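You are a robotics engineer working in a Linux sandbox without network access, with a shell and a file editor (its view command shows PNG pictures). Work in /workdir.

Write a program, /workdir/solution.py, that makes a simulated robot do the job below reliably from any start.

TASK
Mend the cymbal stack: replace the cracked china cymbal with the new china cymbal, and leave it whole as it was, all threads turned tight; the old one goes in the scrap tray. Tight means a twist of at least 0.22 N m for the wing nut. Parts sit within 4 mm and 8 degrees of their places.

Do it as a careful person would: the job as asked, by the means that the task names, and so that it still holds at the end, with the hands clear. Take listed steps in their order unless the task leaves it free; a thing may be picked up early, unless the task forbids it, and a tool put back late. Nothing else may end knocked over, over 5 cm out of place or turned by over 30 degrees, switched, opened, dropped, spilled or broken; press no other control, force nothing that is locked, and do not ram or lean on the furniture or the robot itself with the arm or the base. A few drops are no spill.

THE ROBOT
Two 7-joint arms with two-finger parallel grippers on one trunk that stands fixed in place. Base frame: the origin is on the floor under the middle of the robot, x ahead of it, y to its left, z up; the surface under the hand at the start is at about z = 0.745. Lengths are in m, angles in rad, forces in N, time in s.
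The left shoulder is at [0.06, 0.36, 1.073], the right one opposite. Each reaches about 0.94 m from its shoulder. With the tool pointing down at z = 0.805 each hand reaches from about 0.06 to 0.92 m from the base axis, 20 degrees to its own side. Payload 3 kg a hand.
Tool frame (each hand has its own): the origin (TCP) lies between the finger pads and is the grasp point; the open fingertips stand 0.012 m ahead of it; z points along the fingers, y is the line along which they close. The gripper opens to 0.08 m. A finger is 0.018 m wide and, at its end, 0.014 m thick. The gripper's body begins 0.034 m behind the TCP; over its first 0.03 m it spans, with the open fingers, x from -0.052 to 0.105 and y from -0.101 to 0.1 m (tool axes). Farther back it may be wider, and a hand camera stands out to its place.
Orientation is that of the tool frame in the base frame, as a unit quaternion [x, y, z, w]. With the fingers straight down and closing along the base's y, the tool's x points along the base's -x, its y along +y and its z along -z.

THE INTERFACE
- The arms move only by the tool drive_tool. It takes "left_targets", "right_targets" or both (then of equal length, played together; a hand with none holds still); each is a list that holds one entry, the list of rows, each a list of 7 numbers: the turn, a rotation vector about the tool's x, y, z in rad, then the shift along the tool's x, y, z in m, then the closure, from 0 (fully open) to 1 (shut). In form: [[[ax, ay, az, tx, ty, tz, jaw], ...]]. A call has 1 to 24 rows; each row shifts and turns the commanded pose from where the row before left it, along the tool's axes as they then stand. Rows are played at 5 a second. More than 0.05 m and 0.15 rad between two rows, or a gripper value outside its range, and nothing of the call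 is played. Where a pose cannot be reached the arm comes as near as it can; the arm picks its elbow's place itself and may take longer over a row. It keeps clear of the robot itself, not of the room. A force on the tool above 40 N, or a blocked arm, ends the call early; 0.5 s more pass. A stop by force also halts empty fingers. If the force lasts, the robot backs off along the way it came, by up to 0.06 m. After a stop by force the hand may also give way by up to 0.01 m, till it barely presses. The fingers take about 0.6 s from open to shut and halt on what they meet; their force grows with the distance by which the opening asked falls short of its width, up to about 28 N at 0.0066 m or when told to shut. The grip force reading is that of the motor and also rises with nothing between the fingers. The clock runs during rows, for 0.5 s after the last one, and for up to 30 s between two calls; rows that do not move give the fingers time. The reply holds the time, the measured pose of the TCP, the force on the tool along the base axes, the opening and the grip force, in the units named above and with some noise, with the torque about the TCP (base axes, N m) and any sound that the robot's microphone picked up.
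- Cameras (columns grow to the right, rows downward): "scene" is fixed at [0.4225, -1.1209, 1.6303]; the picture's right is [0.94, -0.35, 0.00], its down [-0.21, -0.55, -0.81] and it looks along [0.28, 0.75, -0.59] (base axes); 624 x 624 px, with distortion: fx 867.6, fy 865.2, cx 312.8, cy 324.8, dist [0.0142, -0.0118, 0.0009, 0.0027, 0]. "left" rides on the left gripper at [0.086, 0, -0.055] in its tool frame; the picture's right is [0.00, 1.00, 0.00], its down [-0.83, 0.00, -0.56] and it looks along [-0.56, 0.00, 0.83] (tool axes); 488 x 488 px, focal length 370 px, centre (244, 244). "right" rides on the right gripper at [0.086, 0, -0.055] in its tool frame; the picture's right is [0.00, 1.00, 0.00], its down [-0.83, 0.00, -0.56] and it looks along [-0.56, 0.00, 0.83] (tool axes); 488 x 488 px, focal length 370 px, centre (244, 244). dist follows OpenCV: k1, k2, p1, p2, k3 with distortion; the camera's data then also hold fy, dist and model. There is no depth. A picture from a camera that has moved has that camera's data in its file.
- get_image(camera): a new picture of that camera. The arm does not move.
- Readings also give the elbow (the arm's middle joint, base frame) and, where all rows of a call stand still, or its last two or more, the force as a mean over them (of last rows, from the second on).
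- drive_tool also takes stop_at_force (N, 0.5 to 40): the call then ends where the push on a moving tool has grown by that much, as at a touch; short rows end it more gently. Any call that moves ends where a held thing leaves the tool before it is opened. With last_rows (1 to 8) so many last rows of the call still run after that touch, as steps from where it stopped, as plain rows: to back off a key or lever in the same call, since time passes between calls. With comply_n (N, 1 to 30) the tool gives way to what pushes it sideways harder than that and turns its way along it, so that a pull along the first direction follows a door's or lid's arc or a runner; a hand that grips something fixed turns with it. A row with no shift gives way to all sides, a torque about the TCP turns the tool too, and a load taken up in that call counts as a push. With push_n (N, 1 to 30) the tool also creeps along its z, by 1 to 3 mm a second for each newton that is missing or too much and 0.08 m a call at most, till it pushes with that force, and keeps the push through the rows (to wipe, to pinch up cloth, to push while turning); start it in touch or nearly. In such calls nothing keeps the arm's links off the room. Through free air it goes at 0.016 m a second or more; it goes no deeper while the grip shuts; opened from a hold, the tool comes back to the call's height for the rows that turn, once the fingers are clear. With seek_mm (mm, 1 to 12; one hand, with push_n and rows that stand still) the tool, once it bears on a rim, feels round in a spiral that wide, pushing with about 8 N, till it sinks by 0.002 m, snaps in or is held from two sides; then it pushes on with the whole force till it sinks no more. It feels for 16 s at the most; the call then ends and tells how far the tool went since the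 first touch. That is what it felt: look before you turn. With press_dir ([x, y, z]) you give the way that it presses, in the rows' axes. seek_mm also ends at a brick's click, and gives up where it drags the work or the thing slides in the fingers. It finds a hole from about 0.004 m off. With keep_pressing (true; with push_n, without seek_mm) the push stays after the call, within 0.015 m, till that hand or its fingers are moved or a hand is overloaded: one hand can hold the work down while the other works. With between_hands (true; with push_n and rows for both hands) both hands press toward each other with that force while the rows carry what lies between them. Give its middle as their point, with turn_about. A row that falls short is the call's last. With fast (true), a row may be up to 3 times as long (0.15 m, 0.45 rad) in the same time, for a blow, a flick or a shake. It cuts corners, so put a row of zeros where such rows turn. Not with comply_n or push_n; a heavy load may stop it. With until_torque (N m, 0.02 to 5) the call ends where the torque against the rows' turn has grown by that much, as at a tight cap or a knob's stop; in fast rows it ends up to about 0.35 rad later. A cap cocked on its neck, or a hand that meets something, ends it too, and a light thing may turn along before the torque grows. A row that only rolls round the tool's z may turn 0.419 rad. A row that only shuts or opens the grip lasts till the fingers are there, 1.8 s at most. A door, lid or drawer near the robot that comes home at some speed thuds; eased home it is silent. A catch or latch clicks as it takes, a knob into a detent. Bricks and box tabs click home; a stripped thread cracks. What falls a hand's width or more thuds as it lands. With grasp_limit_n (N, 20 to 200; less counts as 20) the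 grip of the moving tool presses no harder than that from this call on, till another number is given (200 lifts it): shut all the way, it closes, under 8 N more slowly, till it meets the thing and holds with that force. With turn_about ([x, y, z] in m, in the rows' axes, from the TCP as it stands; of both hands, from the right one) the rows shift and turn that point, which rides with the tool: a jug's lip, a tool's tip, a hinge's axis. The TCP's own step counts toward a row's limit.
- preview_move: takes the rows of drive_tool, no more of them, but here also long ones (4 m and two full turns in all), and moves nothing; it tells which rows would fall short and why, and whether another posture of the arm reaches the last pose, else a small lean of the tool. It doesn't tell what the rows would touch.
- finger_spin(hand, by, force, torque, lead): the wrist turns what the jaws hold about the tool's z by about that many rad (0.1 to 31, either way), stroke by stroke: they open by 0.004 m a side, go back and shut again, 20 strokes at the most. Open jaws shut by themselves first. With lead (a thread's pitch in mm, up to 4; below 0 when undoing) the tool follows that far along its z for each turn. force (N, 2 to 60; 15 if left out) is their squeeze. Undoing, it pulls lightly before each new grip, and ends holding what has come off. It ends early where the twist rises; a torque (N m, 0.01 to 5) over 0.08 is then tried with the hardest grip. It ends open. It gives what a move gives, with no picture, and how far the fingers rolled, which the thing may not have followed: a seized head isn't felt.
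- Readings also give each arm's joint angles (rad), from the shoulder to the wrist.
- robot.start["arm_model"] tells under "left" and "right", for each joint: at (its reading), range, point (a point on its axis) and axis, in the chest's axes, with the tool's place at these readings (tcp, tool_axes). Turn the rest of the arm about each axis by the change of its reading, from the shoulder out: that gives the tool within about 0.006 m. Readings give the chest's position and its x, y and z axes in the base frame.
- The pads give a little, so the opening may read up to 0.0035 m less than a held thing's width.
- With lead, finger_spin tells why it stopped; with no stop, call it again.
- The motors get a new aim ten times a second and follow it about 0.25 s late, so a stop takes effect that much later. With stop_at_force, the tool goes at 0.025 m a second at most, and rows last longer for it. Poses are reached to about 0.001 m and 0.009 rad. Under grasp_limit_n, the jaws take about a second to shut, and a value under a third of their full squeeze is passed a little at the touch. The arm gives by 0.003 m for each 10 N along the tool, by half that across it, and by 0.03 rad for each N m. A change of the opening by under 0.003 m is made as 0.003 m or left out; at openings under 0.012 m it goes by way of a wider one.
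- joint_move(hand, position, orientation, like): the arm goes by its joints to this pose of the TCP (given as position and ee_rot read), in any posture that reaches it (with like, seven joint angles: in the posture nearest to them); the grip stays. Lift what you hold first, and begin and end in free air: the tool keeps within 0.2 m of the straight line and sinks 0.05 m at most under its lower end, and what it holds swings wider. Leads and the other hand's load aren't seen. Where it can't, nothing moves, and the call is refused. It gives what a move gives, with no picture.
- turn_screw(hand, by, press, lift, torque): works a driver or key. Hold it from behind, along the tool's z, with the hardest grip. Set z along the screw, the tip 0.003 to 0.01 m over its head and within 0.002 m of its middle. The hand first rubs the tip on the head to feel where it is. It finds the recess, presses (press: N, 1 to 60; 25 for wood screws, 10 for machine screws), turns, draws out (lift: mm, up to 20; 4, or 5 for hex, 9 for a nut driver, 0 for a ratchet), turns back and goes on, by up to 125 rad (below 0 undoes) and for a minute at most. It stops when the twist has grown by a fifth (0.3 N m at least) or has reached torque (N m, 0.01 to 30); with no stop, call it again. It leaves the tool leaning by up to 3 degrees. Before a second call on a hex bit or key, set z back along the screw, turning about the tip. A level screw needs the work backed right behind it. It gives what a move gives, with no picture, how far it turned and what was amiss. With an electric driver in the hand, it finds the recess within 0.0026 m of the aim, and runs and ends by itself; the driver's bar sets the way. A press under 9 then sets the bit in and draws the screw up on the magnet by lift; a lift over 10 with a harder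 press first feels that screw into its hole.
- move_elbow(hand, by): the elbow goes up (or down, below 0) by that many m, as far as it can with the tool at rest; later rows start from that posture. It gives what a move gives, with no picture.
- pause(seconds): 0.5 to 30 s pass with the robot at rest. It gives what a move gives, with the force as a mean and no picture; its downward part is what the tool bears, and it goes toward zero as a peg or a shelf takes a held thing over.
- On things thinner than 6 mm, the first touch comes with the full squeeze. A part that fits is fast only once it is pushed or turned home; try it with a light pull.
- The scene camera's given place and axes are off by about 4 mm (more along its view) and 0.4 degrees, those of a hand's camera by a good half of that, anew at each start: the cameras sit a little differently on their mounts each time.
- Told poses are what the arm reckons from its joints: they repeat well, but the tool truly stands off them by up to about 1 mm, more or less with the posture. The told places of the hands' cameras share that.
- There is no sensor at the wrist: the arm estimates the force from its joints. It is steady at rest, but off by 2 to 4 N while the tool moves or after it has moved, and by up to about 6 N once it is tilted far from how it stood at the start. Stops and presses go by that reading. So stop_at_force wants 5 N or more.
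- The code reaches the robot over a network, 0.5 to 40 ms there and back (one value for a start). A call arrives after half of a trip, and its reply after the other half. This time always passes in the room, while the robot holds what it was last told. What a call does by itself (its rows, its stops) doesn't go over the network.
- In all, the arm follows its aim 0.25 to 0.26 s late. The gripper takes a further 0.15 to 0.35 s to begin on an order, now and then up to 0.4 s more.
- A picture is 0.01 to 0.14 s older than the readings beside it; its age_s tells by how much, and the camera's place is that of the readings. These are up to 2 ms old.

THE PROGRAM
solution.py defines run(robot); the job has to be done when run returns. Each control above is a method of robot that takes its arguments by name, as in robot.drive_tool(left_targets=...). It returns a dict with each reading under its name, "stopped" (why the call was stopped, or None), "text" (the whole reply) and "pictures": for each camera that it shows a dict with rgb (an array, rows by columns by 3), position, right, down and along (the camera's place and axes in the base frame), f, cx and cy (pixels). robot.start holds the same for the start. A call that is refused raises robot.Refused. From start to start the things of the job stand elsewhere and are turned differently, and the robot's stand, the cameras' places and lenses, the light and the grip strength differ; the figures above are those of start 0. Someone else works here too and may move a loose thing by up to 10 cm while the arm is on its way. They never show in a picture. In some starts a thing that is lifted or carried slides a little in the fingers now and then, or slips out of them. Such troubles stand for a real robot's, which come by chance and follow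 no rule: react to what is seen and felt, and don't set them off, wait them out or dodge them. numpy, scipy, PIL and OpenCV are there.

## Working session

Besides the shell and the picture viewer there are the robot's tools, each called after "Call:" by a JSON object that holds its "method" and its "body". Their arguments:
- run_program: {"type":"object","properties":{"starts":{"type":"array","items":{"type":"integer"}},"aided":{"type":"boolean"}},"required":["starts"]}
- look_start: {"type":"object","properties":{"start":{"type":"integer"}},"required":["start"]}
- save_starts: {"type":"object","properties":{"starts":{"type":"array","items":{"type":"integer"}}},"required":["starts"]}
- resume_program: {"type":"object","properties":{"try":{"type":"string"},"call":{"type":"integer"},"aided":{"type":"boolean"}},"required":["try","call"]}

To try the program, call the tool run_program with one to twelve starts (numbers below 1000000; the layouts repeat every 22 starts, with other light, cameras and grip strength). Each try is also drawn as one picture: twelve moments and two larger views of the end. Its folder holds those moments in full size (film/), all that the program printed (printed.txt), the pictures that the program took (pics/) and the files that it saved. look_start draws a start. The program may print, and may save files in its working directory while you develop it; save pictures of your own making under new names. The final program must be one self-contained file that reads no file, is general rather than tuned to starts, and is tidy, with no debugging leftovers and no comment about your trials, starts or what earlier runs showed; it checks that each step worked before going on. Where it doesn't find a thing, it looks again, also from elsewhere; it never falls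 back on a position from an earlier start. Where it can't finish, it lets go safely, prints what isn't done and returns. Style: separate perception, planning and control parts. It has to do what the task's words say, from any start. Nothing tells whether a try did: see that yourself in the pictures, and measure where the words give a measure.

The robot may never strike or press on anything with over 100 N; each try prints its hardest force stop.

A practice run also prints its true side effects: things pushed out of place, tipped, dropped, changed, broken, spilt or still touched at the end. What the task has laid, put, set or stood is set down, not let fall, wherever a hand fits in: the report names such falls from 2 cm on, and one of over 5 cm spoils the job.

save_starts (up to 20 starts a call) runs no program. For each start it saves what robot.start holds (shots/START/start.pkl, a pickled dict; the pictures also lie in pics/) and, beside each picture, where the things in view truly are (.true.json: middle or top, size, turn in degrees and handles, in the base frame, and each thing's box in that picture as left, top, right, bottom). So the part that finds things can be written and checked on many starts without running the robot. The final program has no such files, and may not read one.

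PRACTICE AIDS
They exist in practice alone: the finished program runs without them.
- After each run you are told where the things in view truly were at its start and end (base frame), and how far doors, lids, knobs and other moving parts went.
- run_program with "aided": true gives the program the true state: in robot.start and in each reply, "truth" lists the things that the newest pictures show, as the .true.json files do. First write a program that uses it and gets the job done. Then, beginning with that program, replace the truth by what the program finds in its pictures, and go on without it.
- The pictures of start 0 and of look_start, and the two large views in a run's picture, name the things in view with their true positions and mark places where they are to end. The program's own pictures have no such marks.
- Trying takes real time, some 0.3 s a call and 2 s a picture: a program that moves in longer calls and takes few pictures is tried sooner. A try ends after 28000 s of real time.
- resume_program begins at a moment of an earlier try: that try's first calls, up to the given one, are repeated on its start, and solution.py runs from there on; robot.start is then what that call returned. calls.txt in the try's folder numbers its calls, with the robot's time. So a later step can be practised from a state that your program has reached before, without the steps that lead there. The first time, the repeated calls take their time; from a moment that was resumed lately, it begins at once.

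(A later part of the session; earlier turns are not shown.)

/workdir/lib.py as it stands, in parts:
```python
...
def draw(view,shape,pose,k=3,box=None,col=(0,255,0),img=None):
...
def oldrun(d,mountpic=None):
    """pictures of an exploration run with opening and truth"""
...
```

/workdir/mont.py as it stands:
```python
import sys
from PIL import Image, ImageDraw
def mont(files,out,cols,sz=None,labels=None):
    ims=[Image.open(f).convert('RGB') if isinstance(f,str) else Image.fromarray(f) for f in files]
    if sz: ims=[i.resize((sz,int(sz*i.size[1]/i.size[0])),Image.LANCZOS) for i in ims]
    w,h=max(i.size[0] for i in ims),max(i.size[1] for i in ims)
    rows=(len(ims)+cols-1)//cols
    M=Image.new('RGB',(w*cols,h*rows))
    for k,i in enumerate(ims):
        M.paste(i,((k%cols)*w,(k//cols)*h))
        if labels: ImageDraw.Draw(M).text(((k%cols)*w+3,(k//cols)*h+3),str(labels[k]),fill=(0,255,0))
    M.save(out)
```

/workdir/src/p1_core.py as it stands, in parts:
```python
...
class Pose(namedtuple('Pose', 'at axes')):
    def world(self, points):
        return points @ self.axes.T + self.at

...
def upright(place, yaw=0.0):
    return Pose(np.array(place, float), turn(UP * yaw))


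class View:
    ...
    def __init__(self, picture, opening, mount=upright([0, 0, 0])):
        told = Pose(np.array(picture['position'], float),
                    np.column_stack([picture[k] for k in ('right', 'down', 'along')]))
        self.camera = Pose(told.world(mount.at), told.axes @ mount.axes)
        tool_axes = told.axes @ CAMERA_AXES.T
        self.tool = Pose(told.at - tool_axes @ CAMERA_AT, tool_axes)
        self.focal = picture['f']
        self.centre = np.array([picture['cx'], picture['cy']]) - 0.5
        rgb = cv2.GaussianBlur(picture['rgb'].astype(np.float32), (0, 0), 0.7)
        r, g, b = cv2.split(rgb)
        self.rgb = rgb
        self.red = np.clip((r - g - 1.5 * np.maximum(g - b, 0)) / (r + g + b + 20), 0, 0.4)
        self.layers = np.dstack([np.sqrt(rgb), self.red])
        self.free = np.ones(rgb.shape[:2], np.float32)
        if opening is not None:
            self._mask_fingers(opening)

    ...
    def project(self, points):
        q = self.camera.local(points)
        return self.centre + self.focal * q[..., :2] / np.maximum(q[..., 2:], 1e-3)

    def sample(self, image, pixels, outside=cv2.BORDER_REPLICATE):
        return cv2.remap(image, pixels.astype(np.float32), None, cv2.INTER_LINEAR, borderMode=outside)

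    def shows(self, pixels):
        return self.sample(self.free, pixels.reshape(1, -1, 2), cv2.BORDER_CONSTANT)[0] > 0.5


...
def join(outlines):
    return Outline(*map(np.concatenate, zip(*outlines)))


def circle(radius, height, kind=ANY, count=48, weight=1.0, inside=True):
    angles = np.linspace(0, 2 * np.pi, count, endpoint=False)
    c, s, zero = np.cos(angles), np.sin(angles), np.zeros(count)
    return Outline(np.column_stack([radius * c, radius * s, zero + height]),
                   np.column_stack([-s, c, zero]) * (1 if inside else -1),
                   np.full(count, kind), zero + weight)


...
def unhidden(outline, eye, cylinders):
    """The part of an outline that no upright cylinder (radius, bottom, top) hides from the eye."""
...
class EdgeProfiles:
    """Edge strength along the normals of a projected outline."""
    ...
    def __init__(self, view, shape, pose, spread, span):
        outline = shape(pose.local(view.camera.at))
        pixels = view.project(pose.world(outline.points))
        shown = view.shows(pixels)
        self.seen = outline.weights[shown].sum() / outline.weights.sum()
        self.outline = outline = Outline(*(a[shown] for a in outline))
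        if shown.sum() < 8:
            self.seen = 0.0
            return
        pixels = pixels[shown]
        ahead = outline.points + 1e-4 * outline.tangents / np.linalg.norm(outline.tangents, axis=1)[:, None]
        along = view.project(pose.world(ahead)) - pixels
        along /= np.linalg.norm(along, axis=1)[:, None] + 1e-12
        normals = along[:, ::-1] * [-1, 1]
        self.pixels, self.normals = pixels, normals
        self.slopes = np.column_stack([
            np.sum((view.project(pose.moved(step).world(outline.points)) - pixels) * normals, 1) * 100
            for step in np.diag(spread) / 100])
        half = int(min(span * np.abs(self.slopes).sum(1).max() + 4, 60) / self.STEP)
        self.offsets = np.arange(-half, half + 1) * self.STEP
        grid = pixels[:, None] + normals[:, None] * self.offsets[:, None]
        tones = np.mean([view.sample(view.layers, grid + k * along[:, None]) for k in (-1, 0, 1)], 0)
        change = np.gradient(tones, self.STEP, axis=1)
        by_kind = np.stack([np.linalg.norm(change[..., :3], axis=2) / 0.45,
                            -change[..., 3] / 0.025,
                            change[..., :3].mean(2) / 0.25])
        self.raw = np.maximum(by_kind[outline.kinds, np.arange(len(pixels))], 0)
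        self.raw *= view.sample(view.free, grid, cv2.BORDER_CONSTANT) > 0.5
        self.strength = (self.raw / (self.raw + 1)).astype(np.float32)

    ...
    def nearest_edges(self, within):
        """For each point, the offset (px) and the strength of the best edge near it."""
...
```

View /workdir/m1.png

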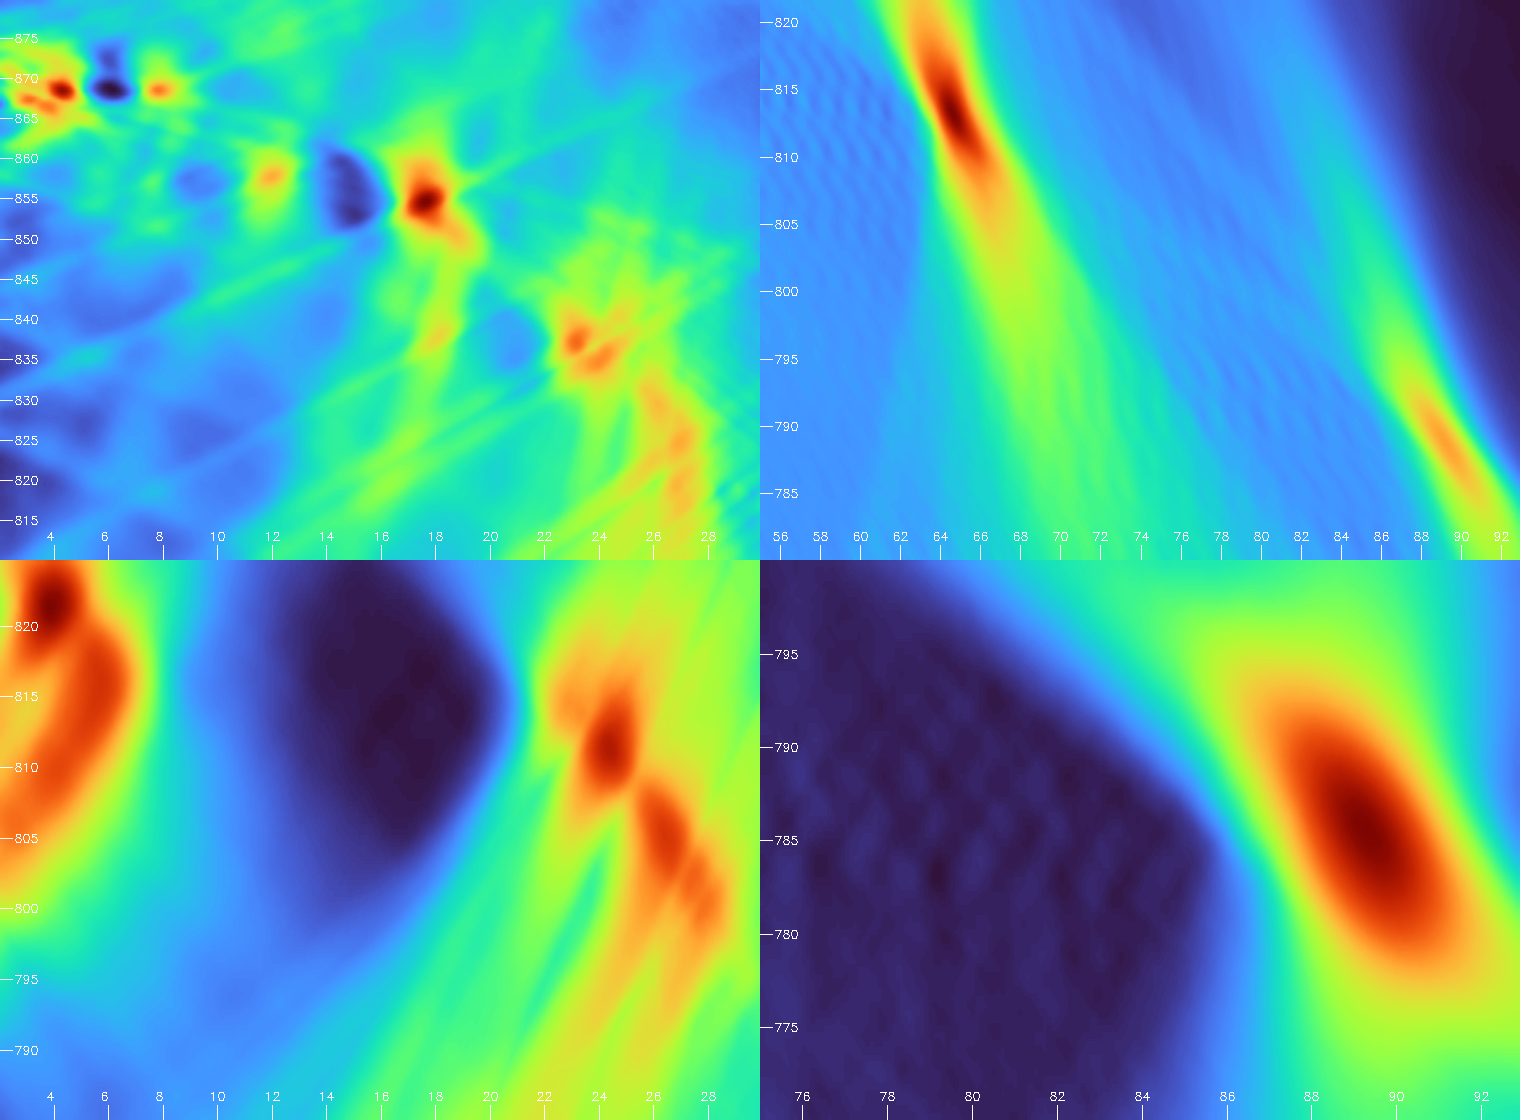

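```bash
cd /workdir; cat > geo.py <<'E'
from lib import *
def refine(items,circles,cyl=(),free=(0.002,0,0),iters=4,extra=None,fixed=()):
    """items: (view,pose); circles: list of [r,h,kind,weight,inside]"""
    C=[list(c) for c in circles]
    mk=lambda c,eye:unhidden(circle(c[0],c[1],c[2],64,c[3],c[4]),eye,cyl)
    for it in range(iters):
        shape=lambda eye:join([mk(c,eye) for c in C if c[3]>0])
        M=[fit(v,shape,p,*free,samples=200) for v,p in items]
        info=[]
        for k,c in enumerate(C):
            A=[];b=[];w=[]
            for (v,_),m in zip(items,M):
                e=EdgeProfiles(v,lambda eye:mk([*c[:3],1,c[4]],eye),m.pose,np.zeros(6),0)
                if not e.seen: continue
                o,me=e.nearest_edges(1.2);P=e.outline.points;rad=P*[1,1,0];rad/=np.linalg.norm(rad,axis=1)[:,None]
                J=[np.sum((v.project(m.pose.world(P+d*1e-4))-e.pixels)*e.normals,1)*1e4 for d in (rad,UP)]
                A.append(np.array(J).T);b.append(o);w.append(me)
            A=np.vstack(A);b=np.concatenate(b);w=np.concatenate(w)
            H=(A.T*w)@A+np.diag([0,1e15 if k in fixed else 1e6]);d=np.linalg.solve(H,(A.T*w)@b);c[0]+=d[0];c[1]+=d[1]
            info.append('r%.2f h%.2f m%.2f s%.2f'%(c[0]*1e3,c[1]*1e3,w.mean(),np.sqrt((w*b*b).sum()/w.sum())))
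    print(' | '.join(info))
    return M
get=lambda t,n:np.array([x for x in t if x[0].startswith(n)][0][1:4])
E
cat > /tmp/t7.py <<'E'
import sys; sys.path.insert(0,'/workdir')
from geo import *
R=[oldrun(f'runs/014_start{s}') for s in range(3,15)]
it=[(v,upright([*get(t,'wing')[:2],0])) for D in R for n,v,t in [D[3],D[5],D[6],D[7]]]
M=refine(it,[[.090,.7875,ANY,1,1],[.065,.812,ANY,1,1],[.0175,.854,RED,1,1],[.0042,.868,ANY,.3,1],[.0078,.868,ANY,.3,1],[.012,.857,RED,.3,0],[.023,.836,ANY,0,1],[.0245,.835,ANY,0,1]],[(.065,.8115,.812),(.0245,.82,.835),(.0175,.836,.854),(.0078,.854,.868)],(.003,0,0),6)
print(np.array([[*(m.pose.at-p.at)[:2]*1e3,m.score] for m,(v,p) in zip(M,it)]).reshape(12,-1))
print([n for n,v,t in R[0]])
it=[(v,upright(get(t,'new')-[0,0,.015])) for D in R for n,v,t in [D[i] for i in (9,10,11,12,13,14,15,16,17)]]
M=refine(it,[[.090,.0015,ANY,1,1],[.023,.030,ANY,.5,1],[.0245,.029,ANY,.5,1],[.0052,.030,ANY,.5,1],[.0265,.017,ANY,.0,1]],[(.0245,.015,.029)],(.002,0.001,0.01),6,fixed=(1,))
print(np.array([[*(m.pose.at-p.at)*1e3,m.score] for m,(v,p) in zip(M,it)]).reshape(12,9,4).mean(0))
E
python3 /tmp/t7.py
```

```text
Traceback (most recent call last):
  File "/tmp/t7.py", line 5, in <module>
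    M=refine(it,[[.090,.7875,ANY,1,1],[.065,.812,ANY,1,1],[.0175,.854,RED,1,1],[.0042,.868,ANY,.3,1],[.0078,.868,ANY,.3,1],[.012,.857,RED,.3,0],[.023,.836,ANY,0,1],[.0245,.835,ANY,0,1]],[(.065,.8115,.812),(.0245,.82,.835),(.0175,.836,.854),(.0078,.854,.868)],(.003,0,0),6)
  File "/workdir/geo.py", line 13, in refine
    e=EdgeProfiles(v,lambda eye:mk([*c[:3],1,c[4]],eye),m.pose,np.zeros(6),0)
  File "lib", line 149, in __init__
  File "lib", line 100, in shows
  File "lib", line 97, in sample
cv2.error: OpenCV(4.12.0) /io/opencv/modules/imgproc/src/imgwarp.cpp:1703: error: (-215:Assertion failed) !_map1.empty() in function 'remap'
```

```bash
cd /workdir; python3 - <<'E'
s=open('src/p1_core.py').read()
s=s.replace('''        return self.sample(self.free, pixels.reshape(1, -1, 2), cv2.BORDER_CONSTANT)[0] > 0.5
''','''        columns, rows = np.clip(pixels.round(), 0, np.array(self.free.shape[::-1]) - 1).astype(int).T
        return self.free[rows, columns] > 0.5
''')
s=s.replace("self.free = np.ones(rgb.shape[:2], np.float32)\n","self.free = np.pad(np.ones(np.array(r.shape) - 2, np.float32), 1)\n")
s=s.replace("self.seen = outline.weights[shown].sum() / outline.weights.sum()","self.seen = outline.weights[shown].sum() / (outline.weights.sum() + 1e-9)")
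open('src/p1_core.py','w').write(s)
E
time python3 /tmp/t7.py
```

```text
Traceback (most recent call last):
  File "/tmp/t7.py", line 5, in <module>
    M=refine(it,[[.090,.7875,ANY,1,1],[.065,.812,ANY,1,1],[.0175,.854,RED,1,1],[.0042,.868,ANY,.3,1],[.0078,.868,ANY,.3,1],[.012,.857,RED,.3,0],[.023,.836,ANY,0,1],[.0245,.835,ANY,0,1]],[(.065,.8115,.812),(.0245,.82,.835),(.0175,.836,.854),(.0078,.854,.868)],(.003,0,0),6)
  File "/workdir/geo.py", line 18, in refine
    A=np.vstack(A);b=np.concatenate(b);w=np.concatenate(w)
ValueError: need at least one array to concatenate

real	0m8.895s
user	0m10.285s
sys	0m1.373s
```

```bash
cd /workdir; sed -i 's/(.0078,.854,.868)/(.0078,.854,.865)/; s/(.065,.8115,.812),(.0245,.82,.835),(.0175,.836,.854)/(.063,.809,.810),(.0235,.82,.833),(.017,.836,.852)/; s/\[(.0245,.015,.029)\]/[(.0235,.015,.027)]/' /tmp/t7.py; time python3 /tmp/t7.py
```

```text
r89.71 h787.72 m0.63 s0.54 | r64.99 h812.20 m0.78 s0.46 | r17.52 h853.68 m0.66 s0.39 | r4.19 h867.84 m0.74 s0.37 | r7.84 h867.91 m0.63 s0.48 | r12.11 h856.91 m0.61 s0.56 | r23.37 h836.49 m0.63 s0.59 | r24.51 h835.05 m0.62 s0.59
[[ 0.89 -0.01  0.67  0.7   0.2   0.61  0.76  0.07  0.56  0.51  0.59  0.66]
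 [ 0.35 -0.72  0.73  0.33 -0.88  0.7   0.   -0.64  0.64 -0.13 -1.05  0.7 ]
 [ 1.56 -1.04  0.73  1.19 -0.96  0.68  1.01 -0.87  0.64  0.55 -0.08  0.66]
 [ 0.24 -0.47  0.66  0.82 -0.33  0.62  0.84  0.33  0.59  0.6   0.34  0.62]
 [ 0.12  0.02  0.73  0.53  0.4   0.67 -0.03  0.37  0.56 -0.08  0.41  0.66]
 [ 0.27  0.25  0.72  0.08  0.63  0.69  0.32  0.35  0.63 -0.28  1.14  0.69]
 [-0.58 -0.71  0.77 -0.36 -0.64  0.72 -0.62 -1.42  0.6  -0.58 -0.76  0.64]
 [ 0.55 -0.76  0.72  0.7  -0.49  0.66  0.98 -0.24  0.61  0.86 -0.11  0.67]
 [-0.93 -0.06  0.73 -0.34 -0.19  0.67 -0.29  0.02  0.64 -0.81  0.14  0.67]
 [ 0.7   1.19  0.78  0.79  1.51  0.69  0.78  1.13  0.64  0.36  0.89  0.65]
 [ 0.63 -0.27  0.65  0.73  0.61  0.6   0.74  0.69  0.58  0.8   1.37  0.63]
 [ 0.52 -0.55  0.67  0.86 -0.62  0.61  1.01 -0.36  0.6   0.41  0.1   0.64]]
['002_left', '004_right', '008_right', '012_left', '013_left', '016_left', '018_left', '021_left', '024_left', '029_right', '032_right', '036_right', '039_right', '041_right', '043_right', '046_right', '051_right', '054_right']
r90.00 h1.34 m0.76 s0.30 | r23.33 h30.00 m0.67 s0.50 | r24.42 h28.51 m0.67 s0.57 | r5.33 h30.16 m0.68 s0.60 | r26.92 h12.44 m0.65 s0.56
[[ 0.01 -0.82  0.28  0.7 ]
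 [ 0.21 -0.34  0.03  0.73]
 [ 0.29  0.14 -0.38  0.64]
 [ 0.37  0.06 -0.31  0.7 ]
 [ 0.27  0.09 -0.33  0.68]
 [ 0.28  0.11 -0.32  0.67]
 [ 0.21  0.12 -0.15  0.67]
 [-0.16 -0.12 -0.12  0.64]
 [ 0.09 -0.29 -0.24  0.65]]
real	0m24.915s
user	0m26.247s
sys	0m1.273s
```

```bash
cd /workdir; cat > /tmp/t8.py <<'E'
import sys; sys.path.insert(0,'/workdir')
from geo import *
def cr(v,P,h=60,k=4):
    c=v.project(np.array(P));a=cv2.getRectSubPix(v.rgb,(2*h,2*h),(float(c[0]),float(c[1])))
    return cv2.resize(np.clip(a*1.25,0,255).astype(np.uint8),(480,480),interpolation=cv2.INTER_CUBIC)
o=[]
for s in (3,9):
    D=oldrun(f'runs/014_start{s}')
    for i,h in ((5,70),(6,80),(7,80),(8,110)): o.append(cr(D[i][1],get(D[i][2],'wing'),h))
D={n:(v,t) for n,v,t in oldrun('runs/009_start2')}
o.append(cr(D['188_left'][0],[.685,.275,.755],50));o.append(cr(D['201_left'][0],[.685,.275,.755],80))
o.append(cr(D['090_left'][0],[.835,.195,.85],70));o.append(cr(D['173_left'][0],[.835,.195,.85],60))
mont(o,'m1.png',4)
E
python3 /tmp/t8.py
```

```text
(no output)
```

View /workdir/m1.png

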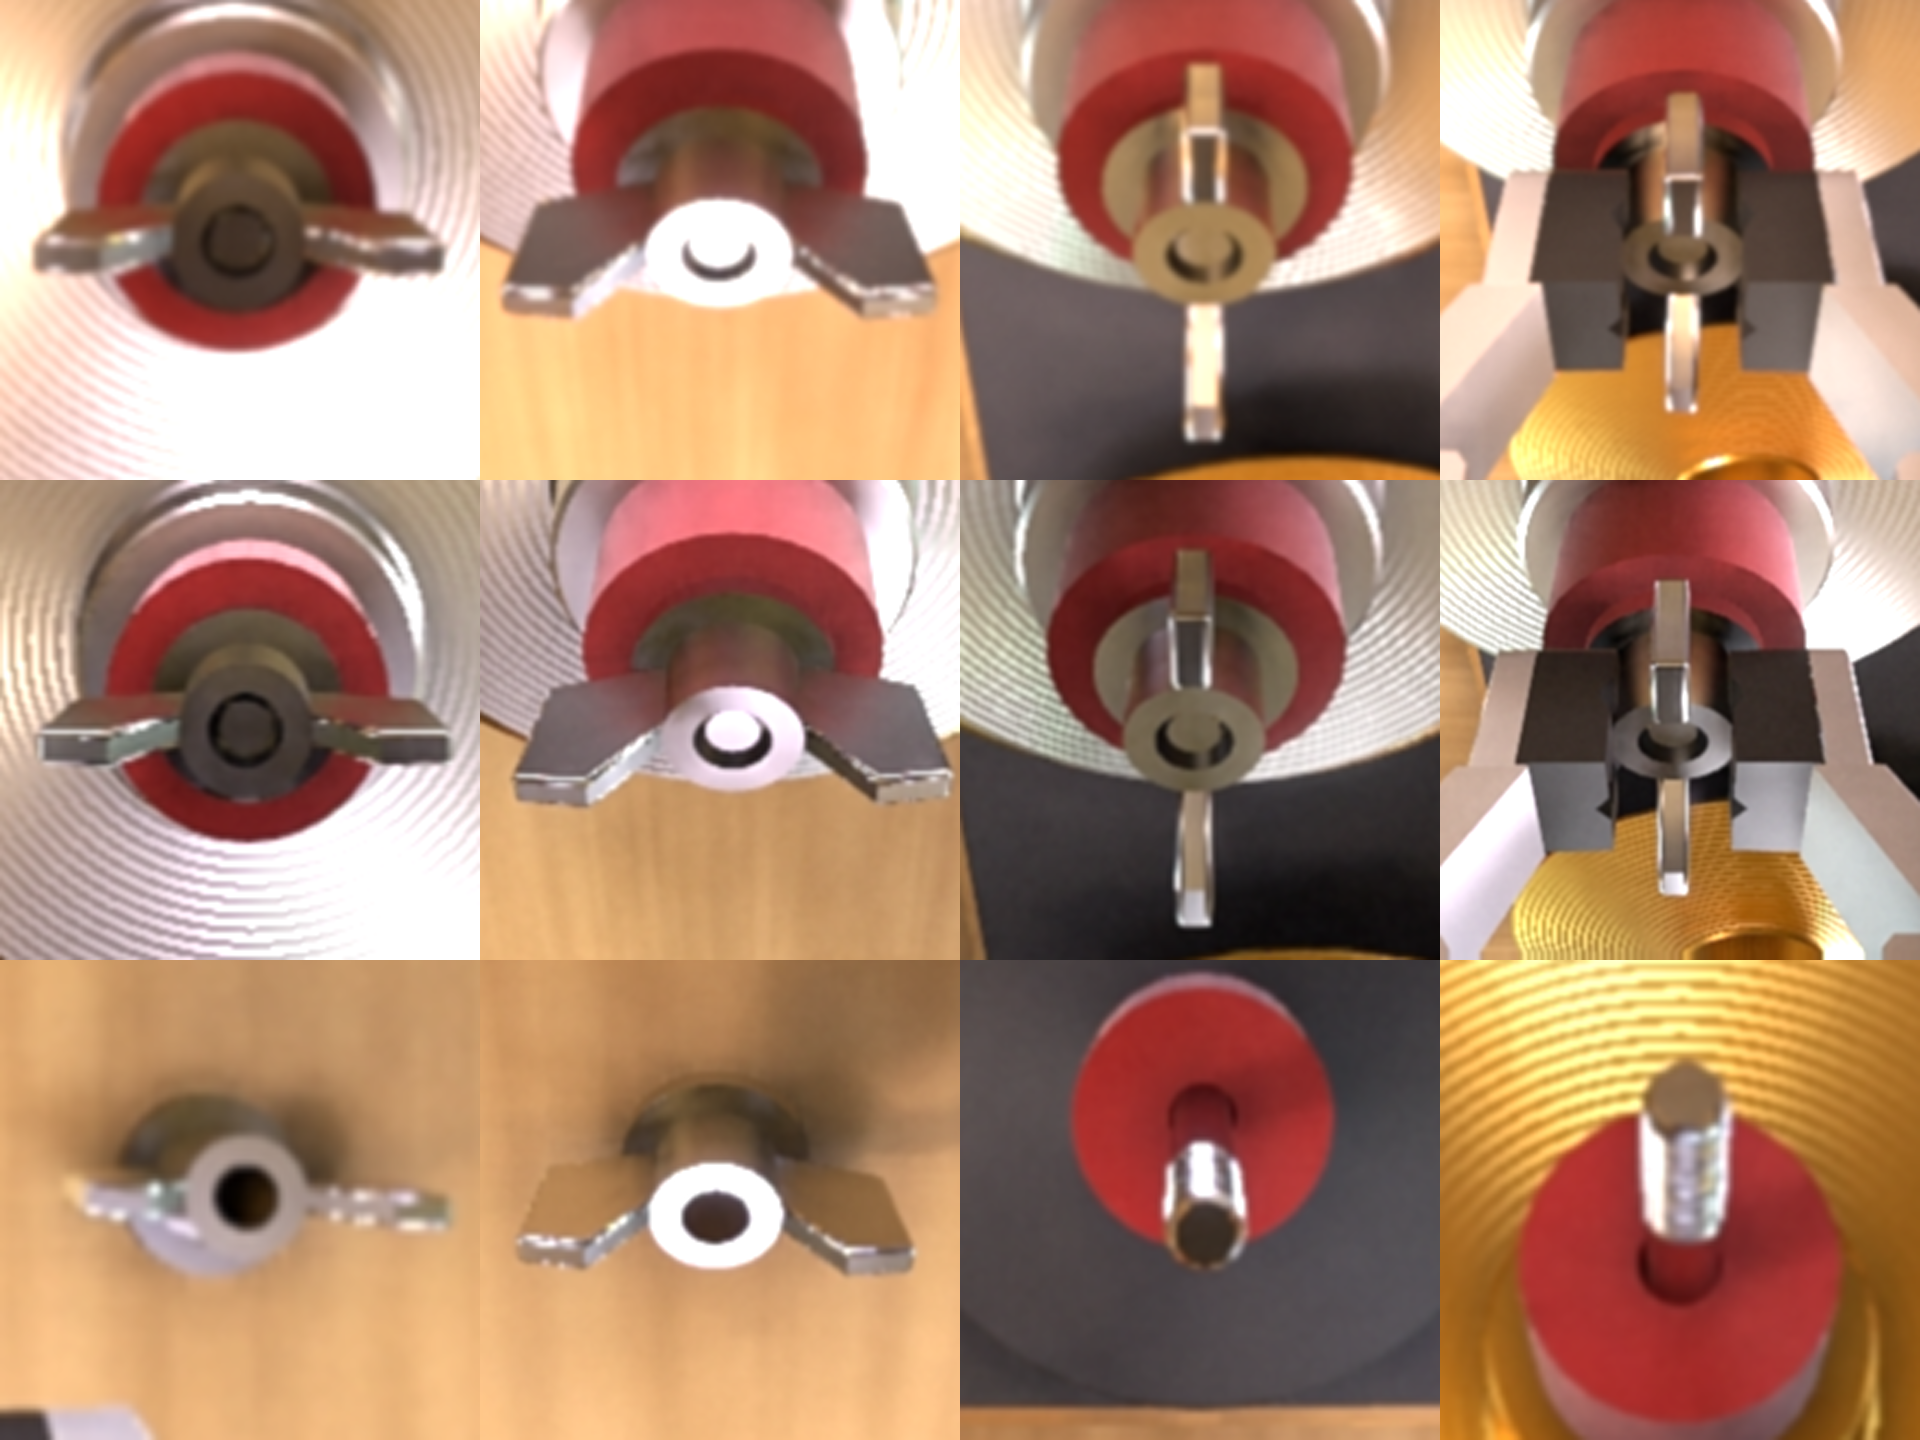

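```bash
cd /workdir; cat > /tmp/t9.py <<'E'
import sys; sys.path.insert(0,'/workdir')
from geo import *
D=oldrun('runs/014_start9');n,v,t=D[6];c=get(t,'wing')
m=fit(v,lambda e:join([circle(.0042,0),circle(.0078,0)]),upright([*c[:2],.868]),.002);print(m.pose.at)
c0=v.project(c)
for q in [(515,783),(583,787),(662,735),(551,690),(660,678),(950,773),(878,780),(810,730),(915,686),(800,678)]:
    px=c0+(np.array(q)-719.5)/3;d=v.camera.axes@np.array([*((px-v.centre)/370),1]);P=v.camera.at+d*(m.pose.at[0]+.00175-v.camera.at[0])/d[0];print((P-m.pose.at)[1:]*1e3,end=' ')
D={n:(v,t) for n,v,t in oldrun('runs/009_start2')}
print()
it=[(D[k+'_left'][0],upright([.835,.195,.867])) for k in ('064','077','090','137','155','173','177','190','194','160')]
M=refine(it,[[.0032,0,ANY,1,1],[.004,-.001,ANY,0.5,1]],[],(.0015,0,0),3,fixed=(0,))
print(np.array([[*(m.pose.at-p.at)*1e3,m.score] for m,(v,p) in zip(M,it)]).T)
mont([draw(v,lambda e:join([circle(.0032,0,count=16),circle(.004,-.001,count=16),circle(.004,-.013,count=16)]),m.pose,4,48) for m,(v,p) in zip(M,it)],'m1.png',5)
E
python3 /tmp/t9.py
```

```text
[0.78 0.09 0.87]
[21.95  7.59] [14.98  8.23] [7.44 0.87] [20.28 -6.46] [ 8.2  -8.31] [-22.3   6.8] [-14.86   7.67] [-8.35  0.33] [-20.46  -6.54] [-7.65 -8.08] 
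r3.31 h0.00 m0.62 s0.71 | r3.91 h-1.14 m0.62 s0.76
[[ 0.79  0.97  1.77  0.68  0.58  0.51  1.48  0.34  1.26  0.5 ]
 [-0.96 -1.03  0.01 -0.59 -0.79 -0.39 -0.21 -0.37 -0.61 -0.25]
 [ 0.    0.    0.    0.    0.    0.    0.    0.    0.    0.  ]
 [ 0.59  0.58  0.61  0.63  0.63  0.64  0.5   0.49  0.52  0.52]]
```

View /workdir/m1.png

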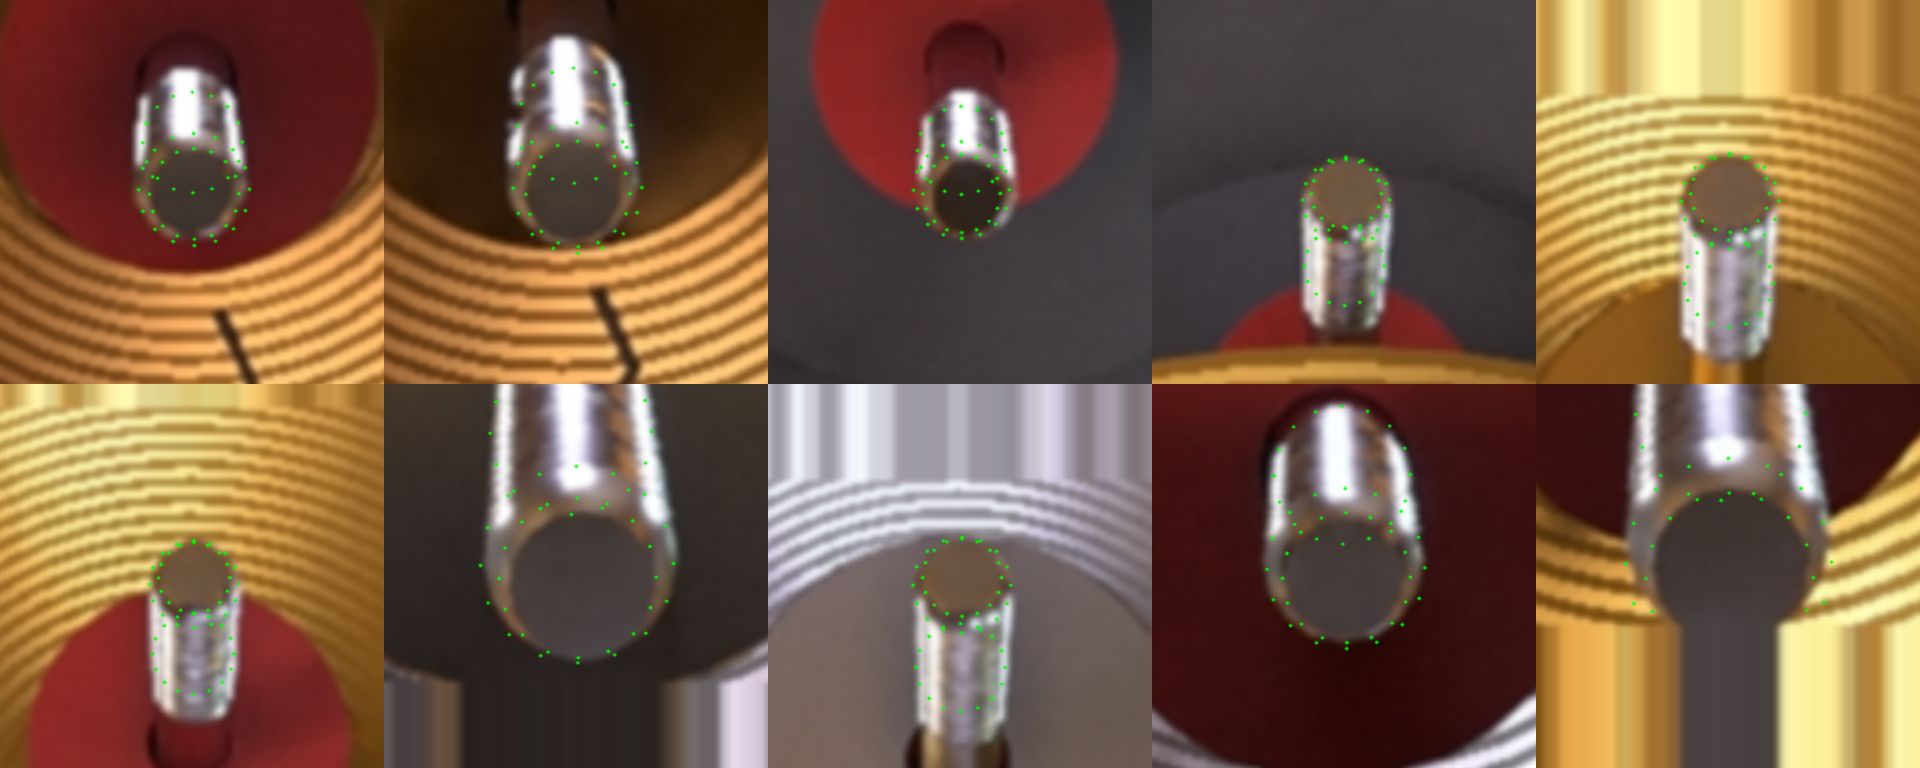

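```bash
cd /workdir; python3 -c "
from mont import mont
fs=[f'runs/014_start{s}/pics/{n}.png' for n in ('008_right','012_left') for s in (3,4,6,9,12)]
mont(fs,'m1.png',5,390)"
```

```text
(no output)
```

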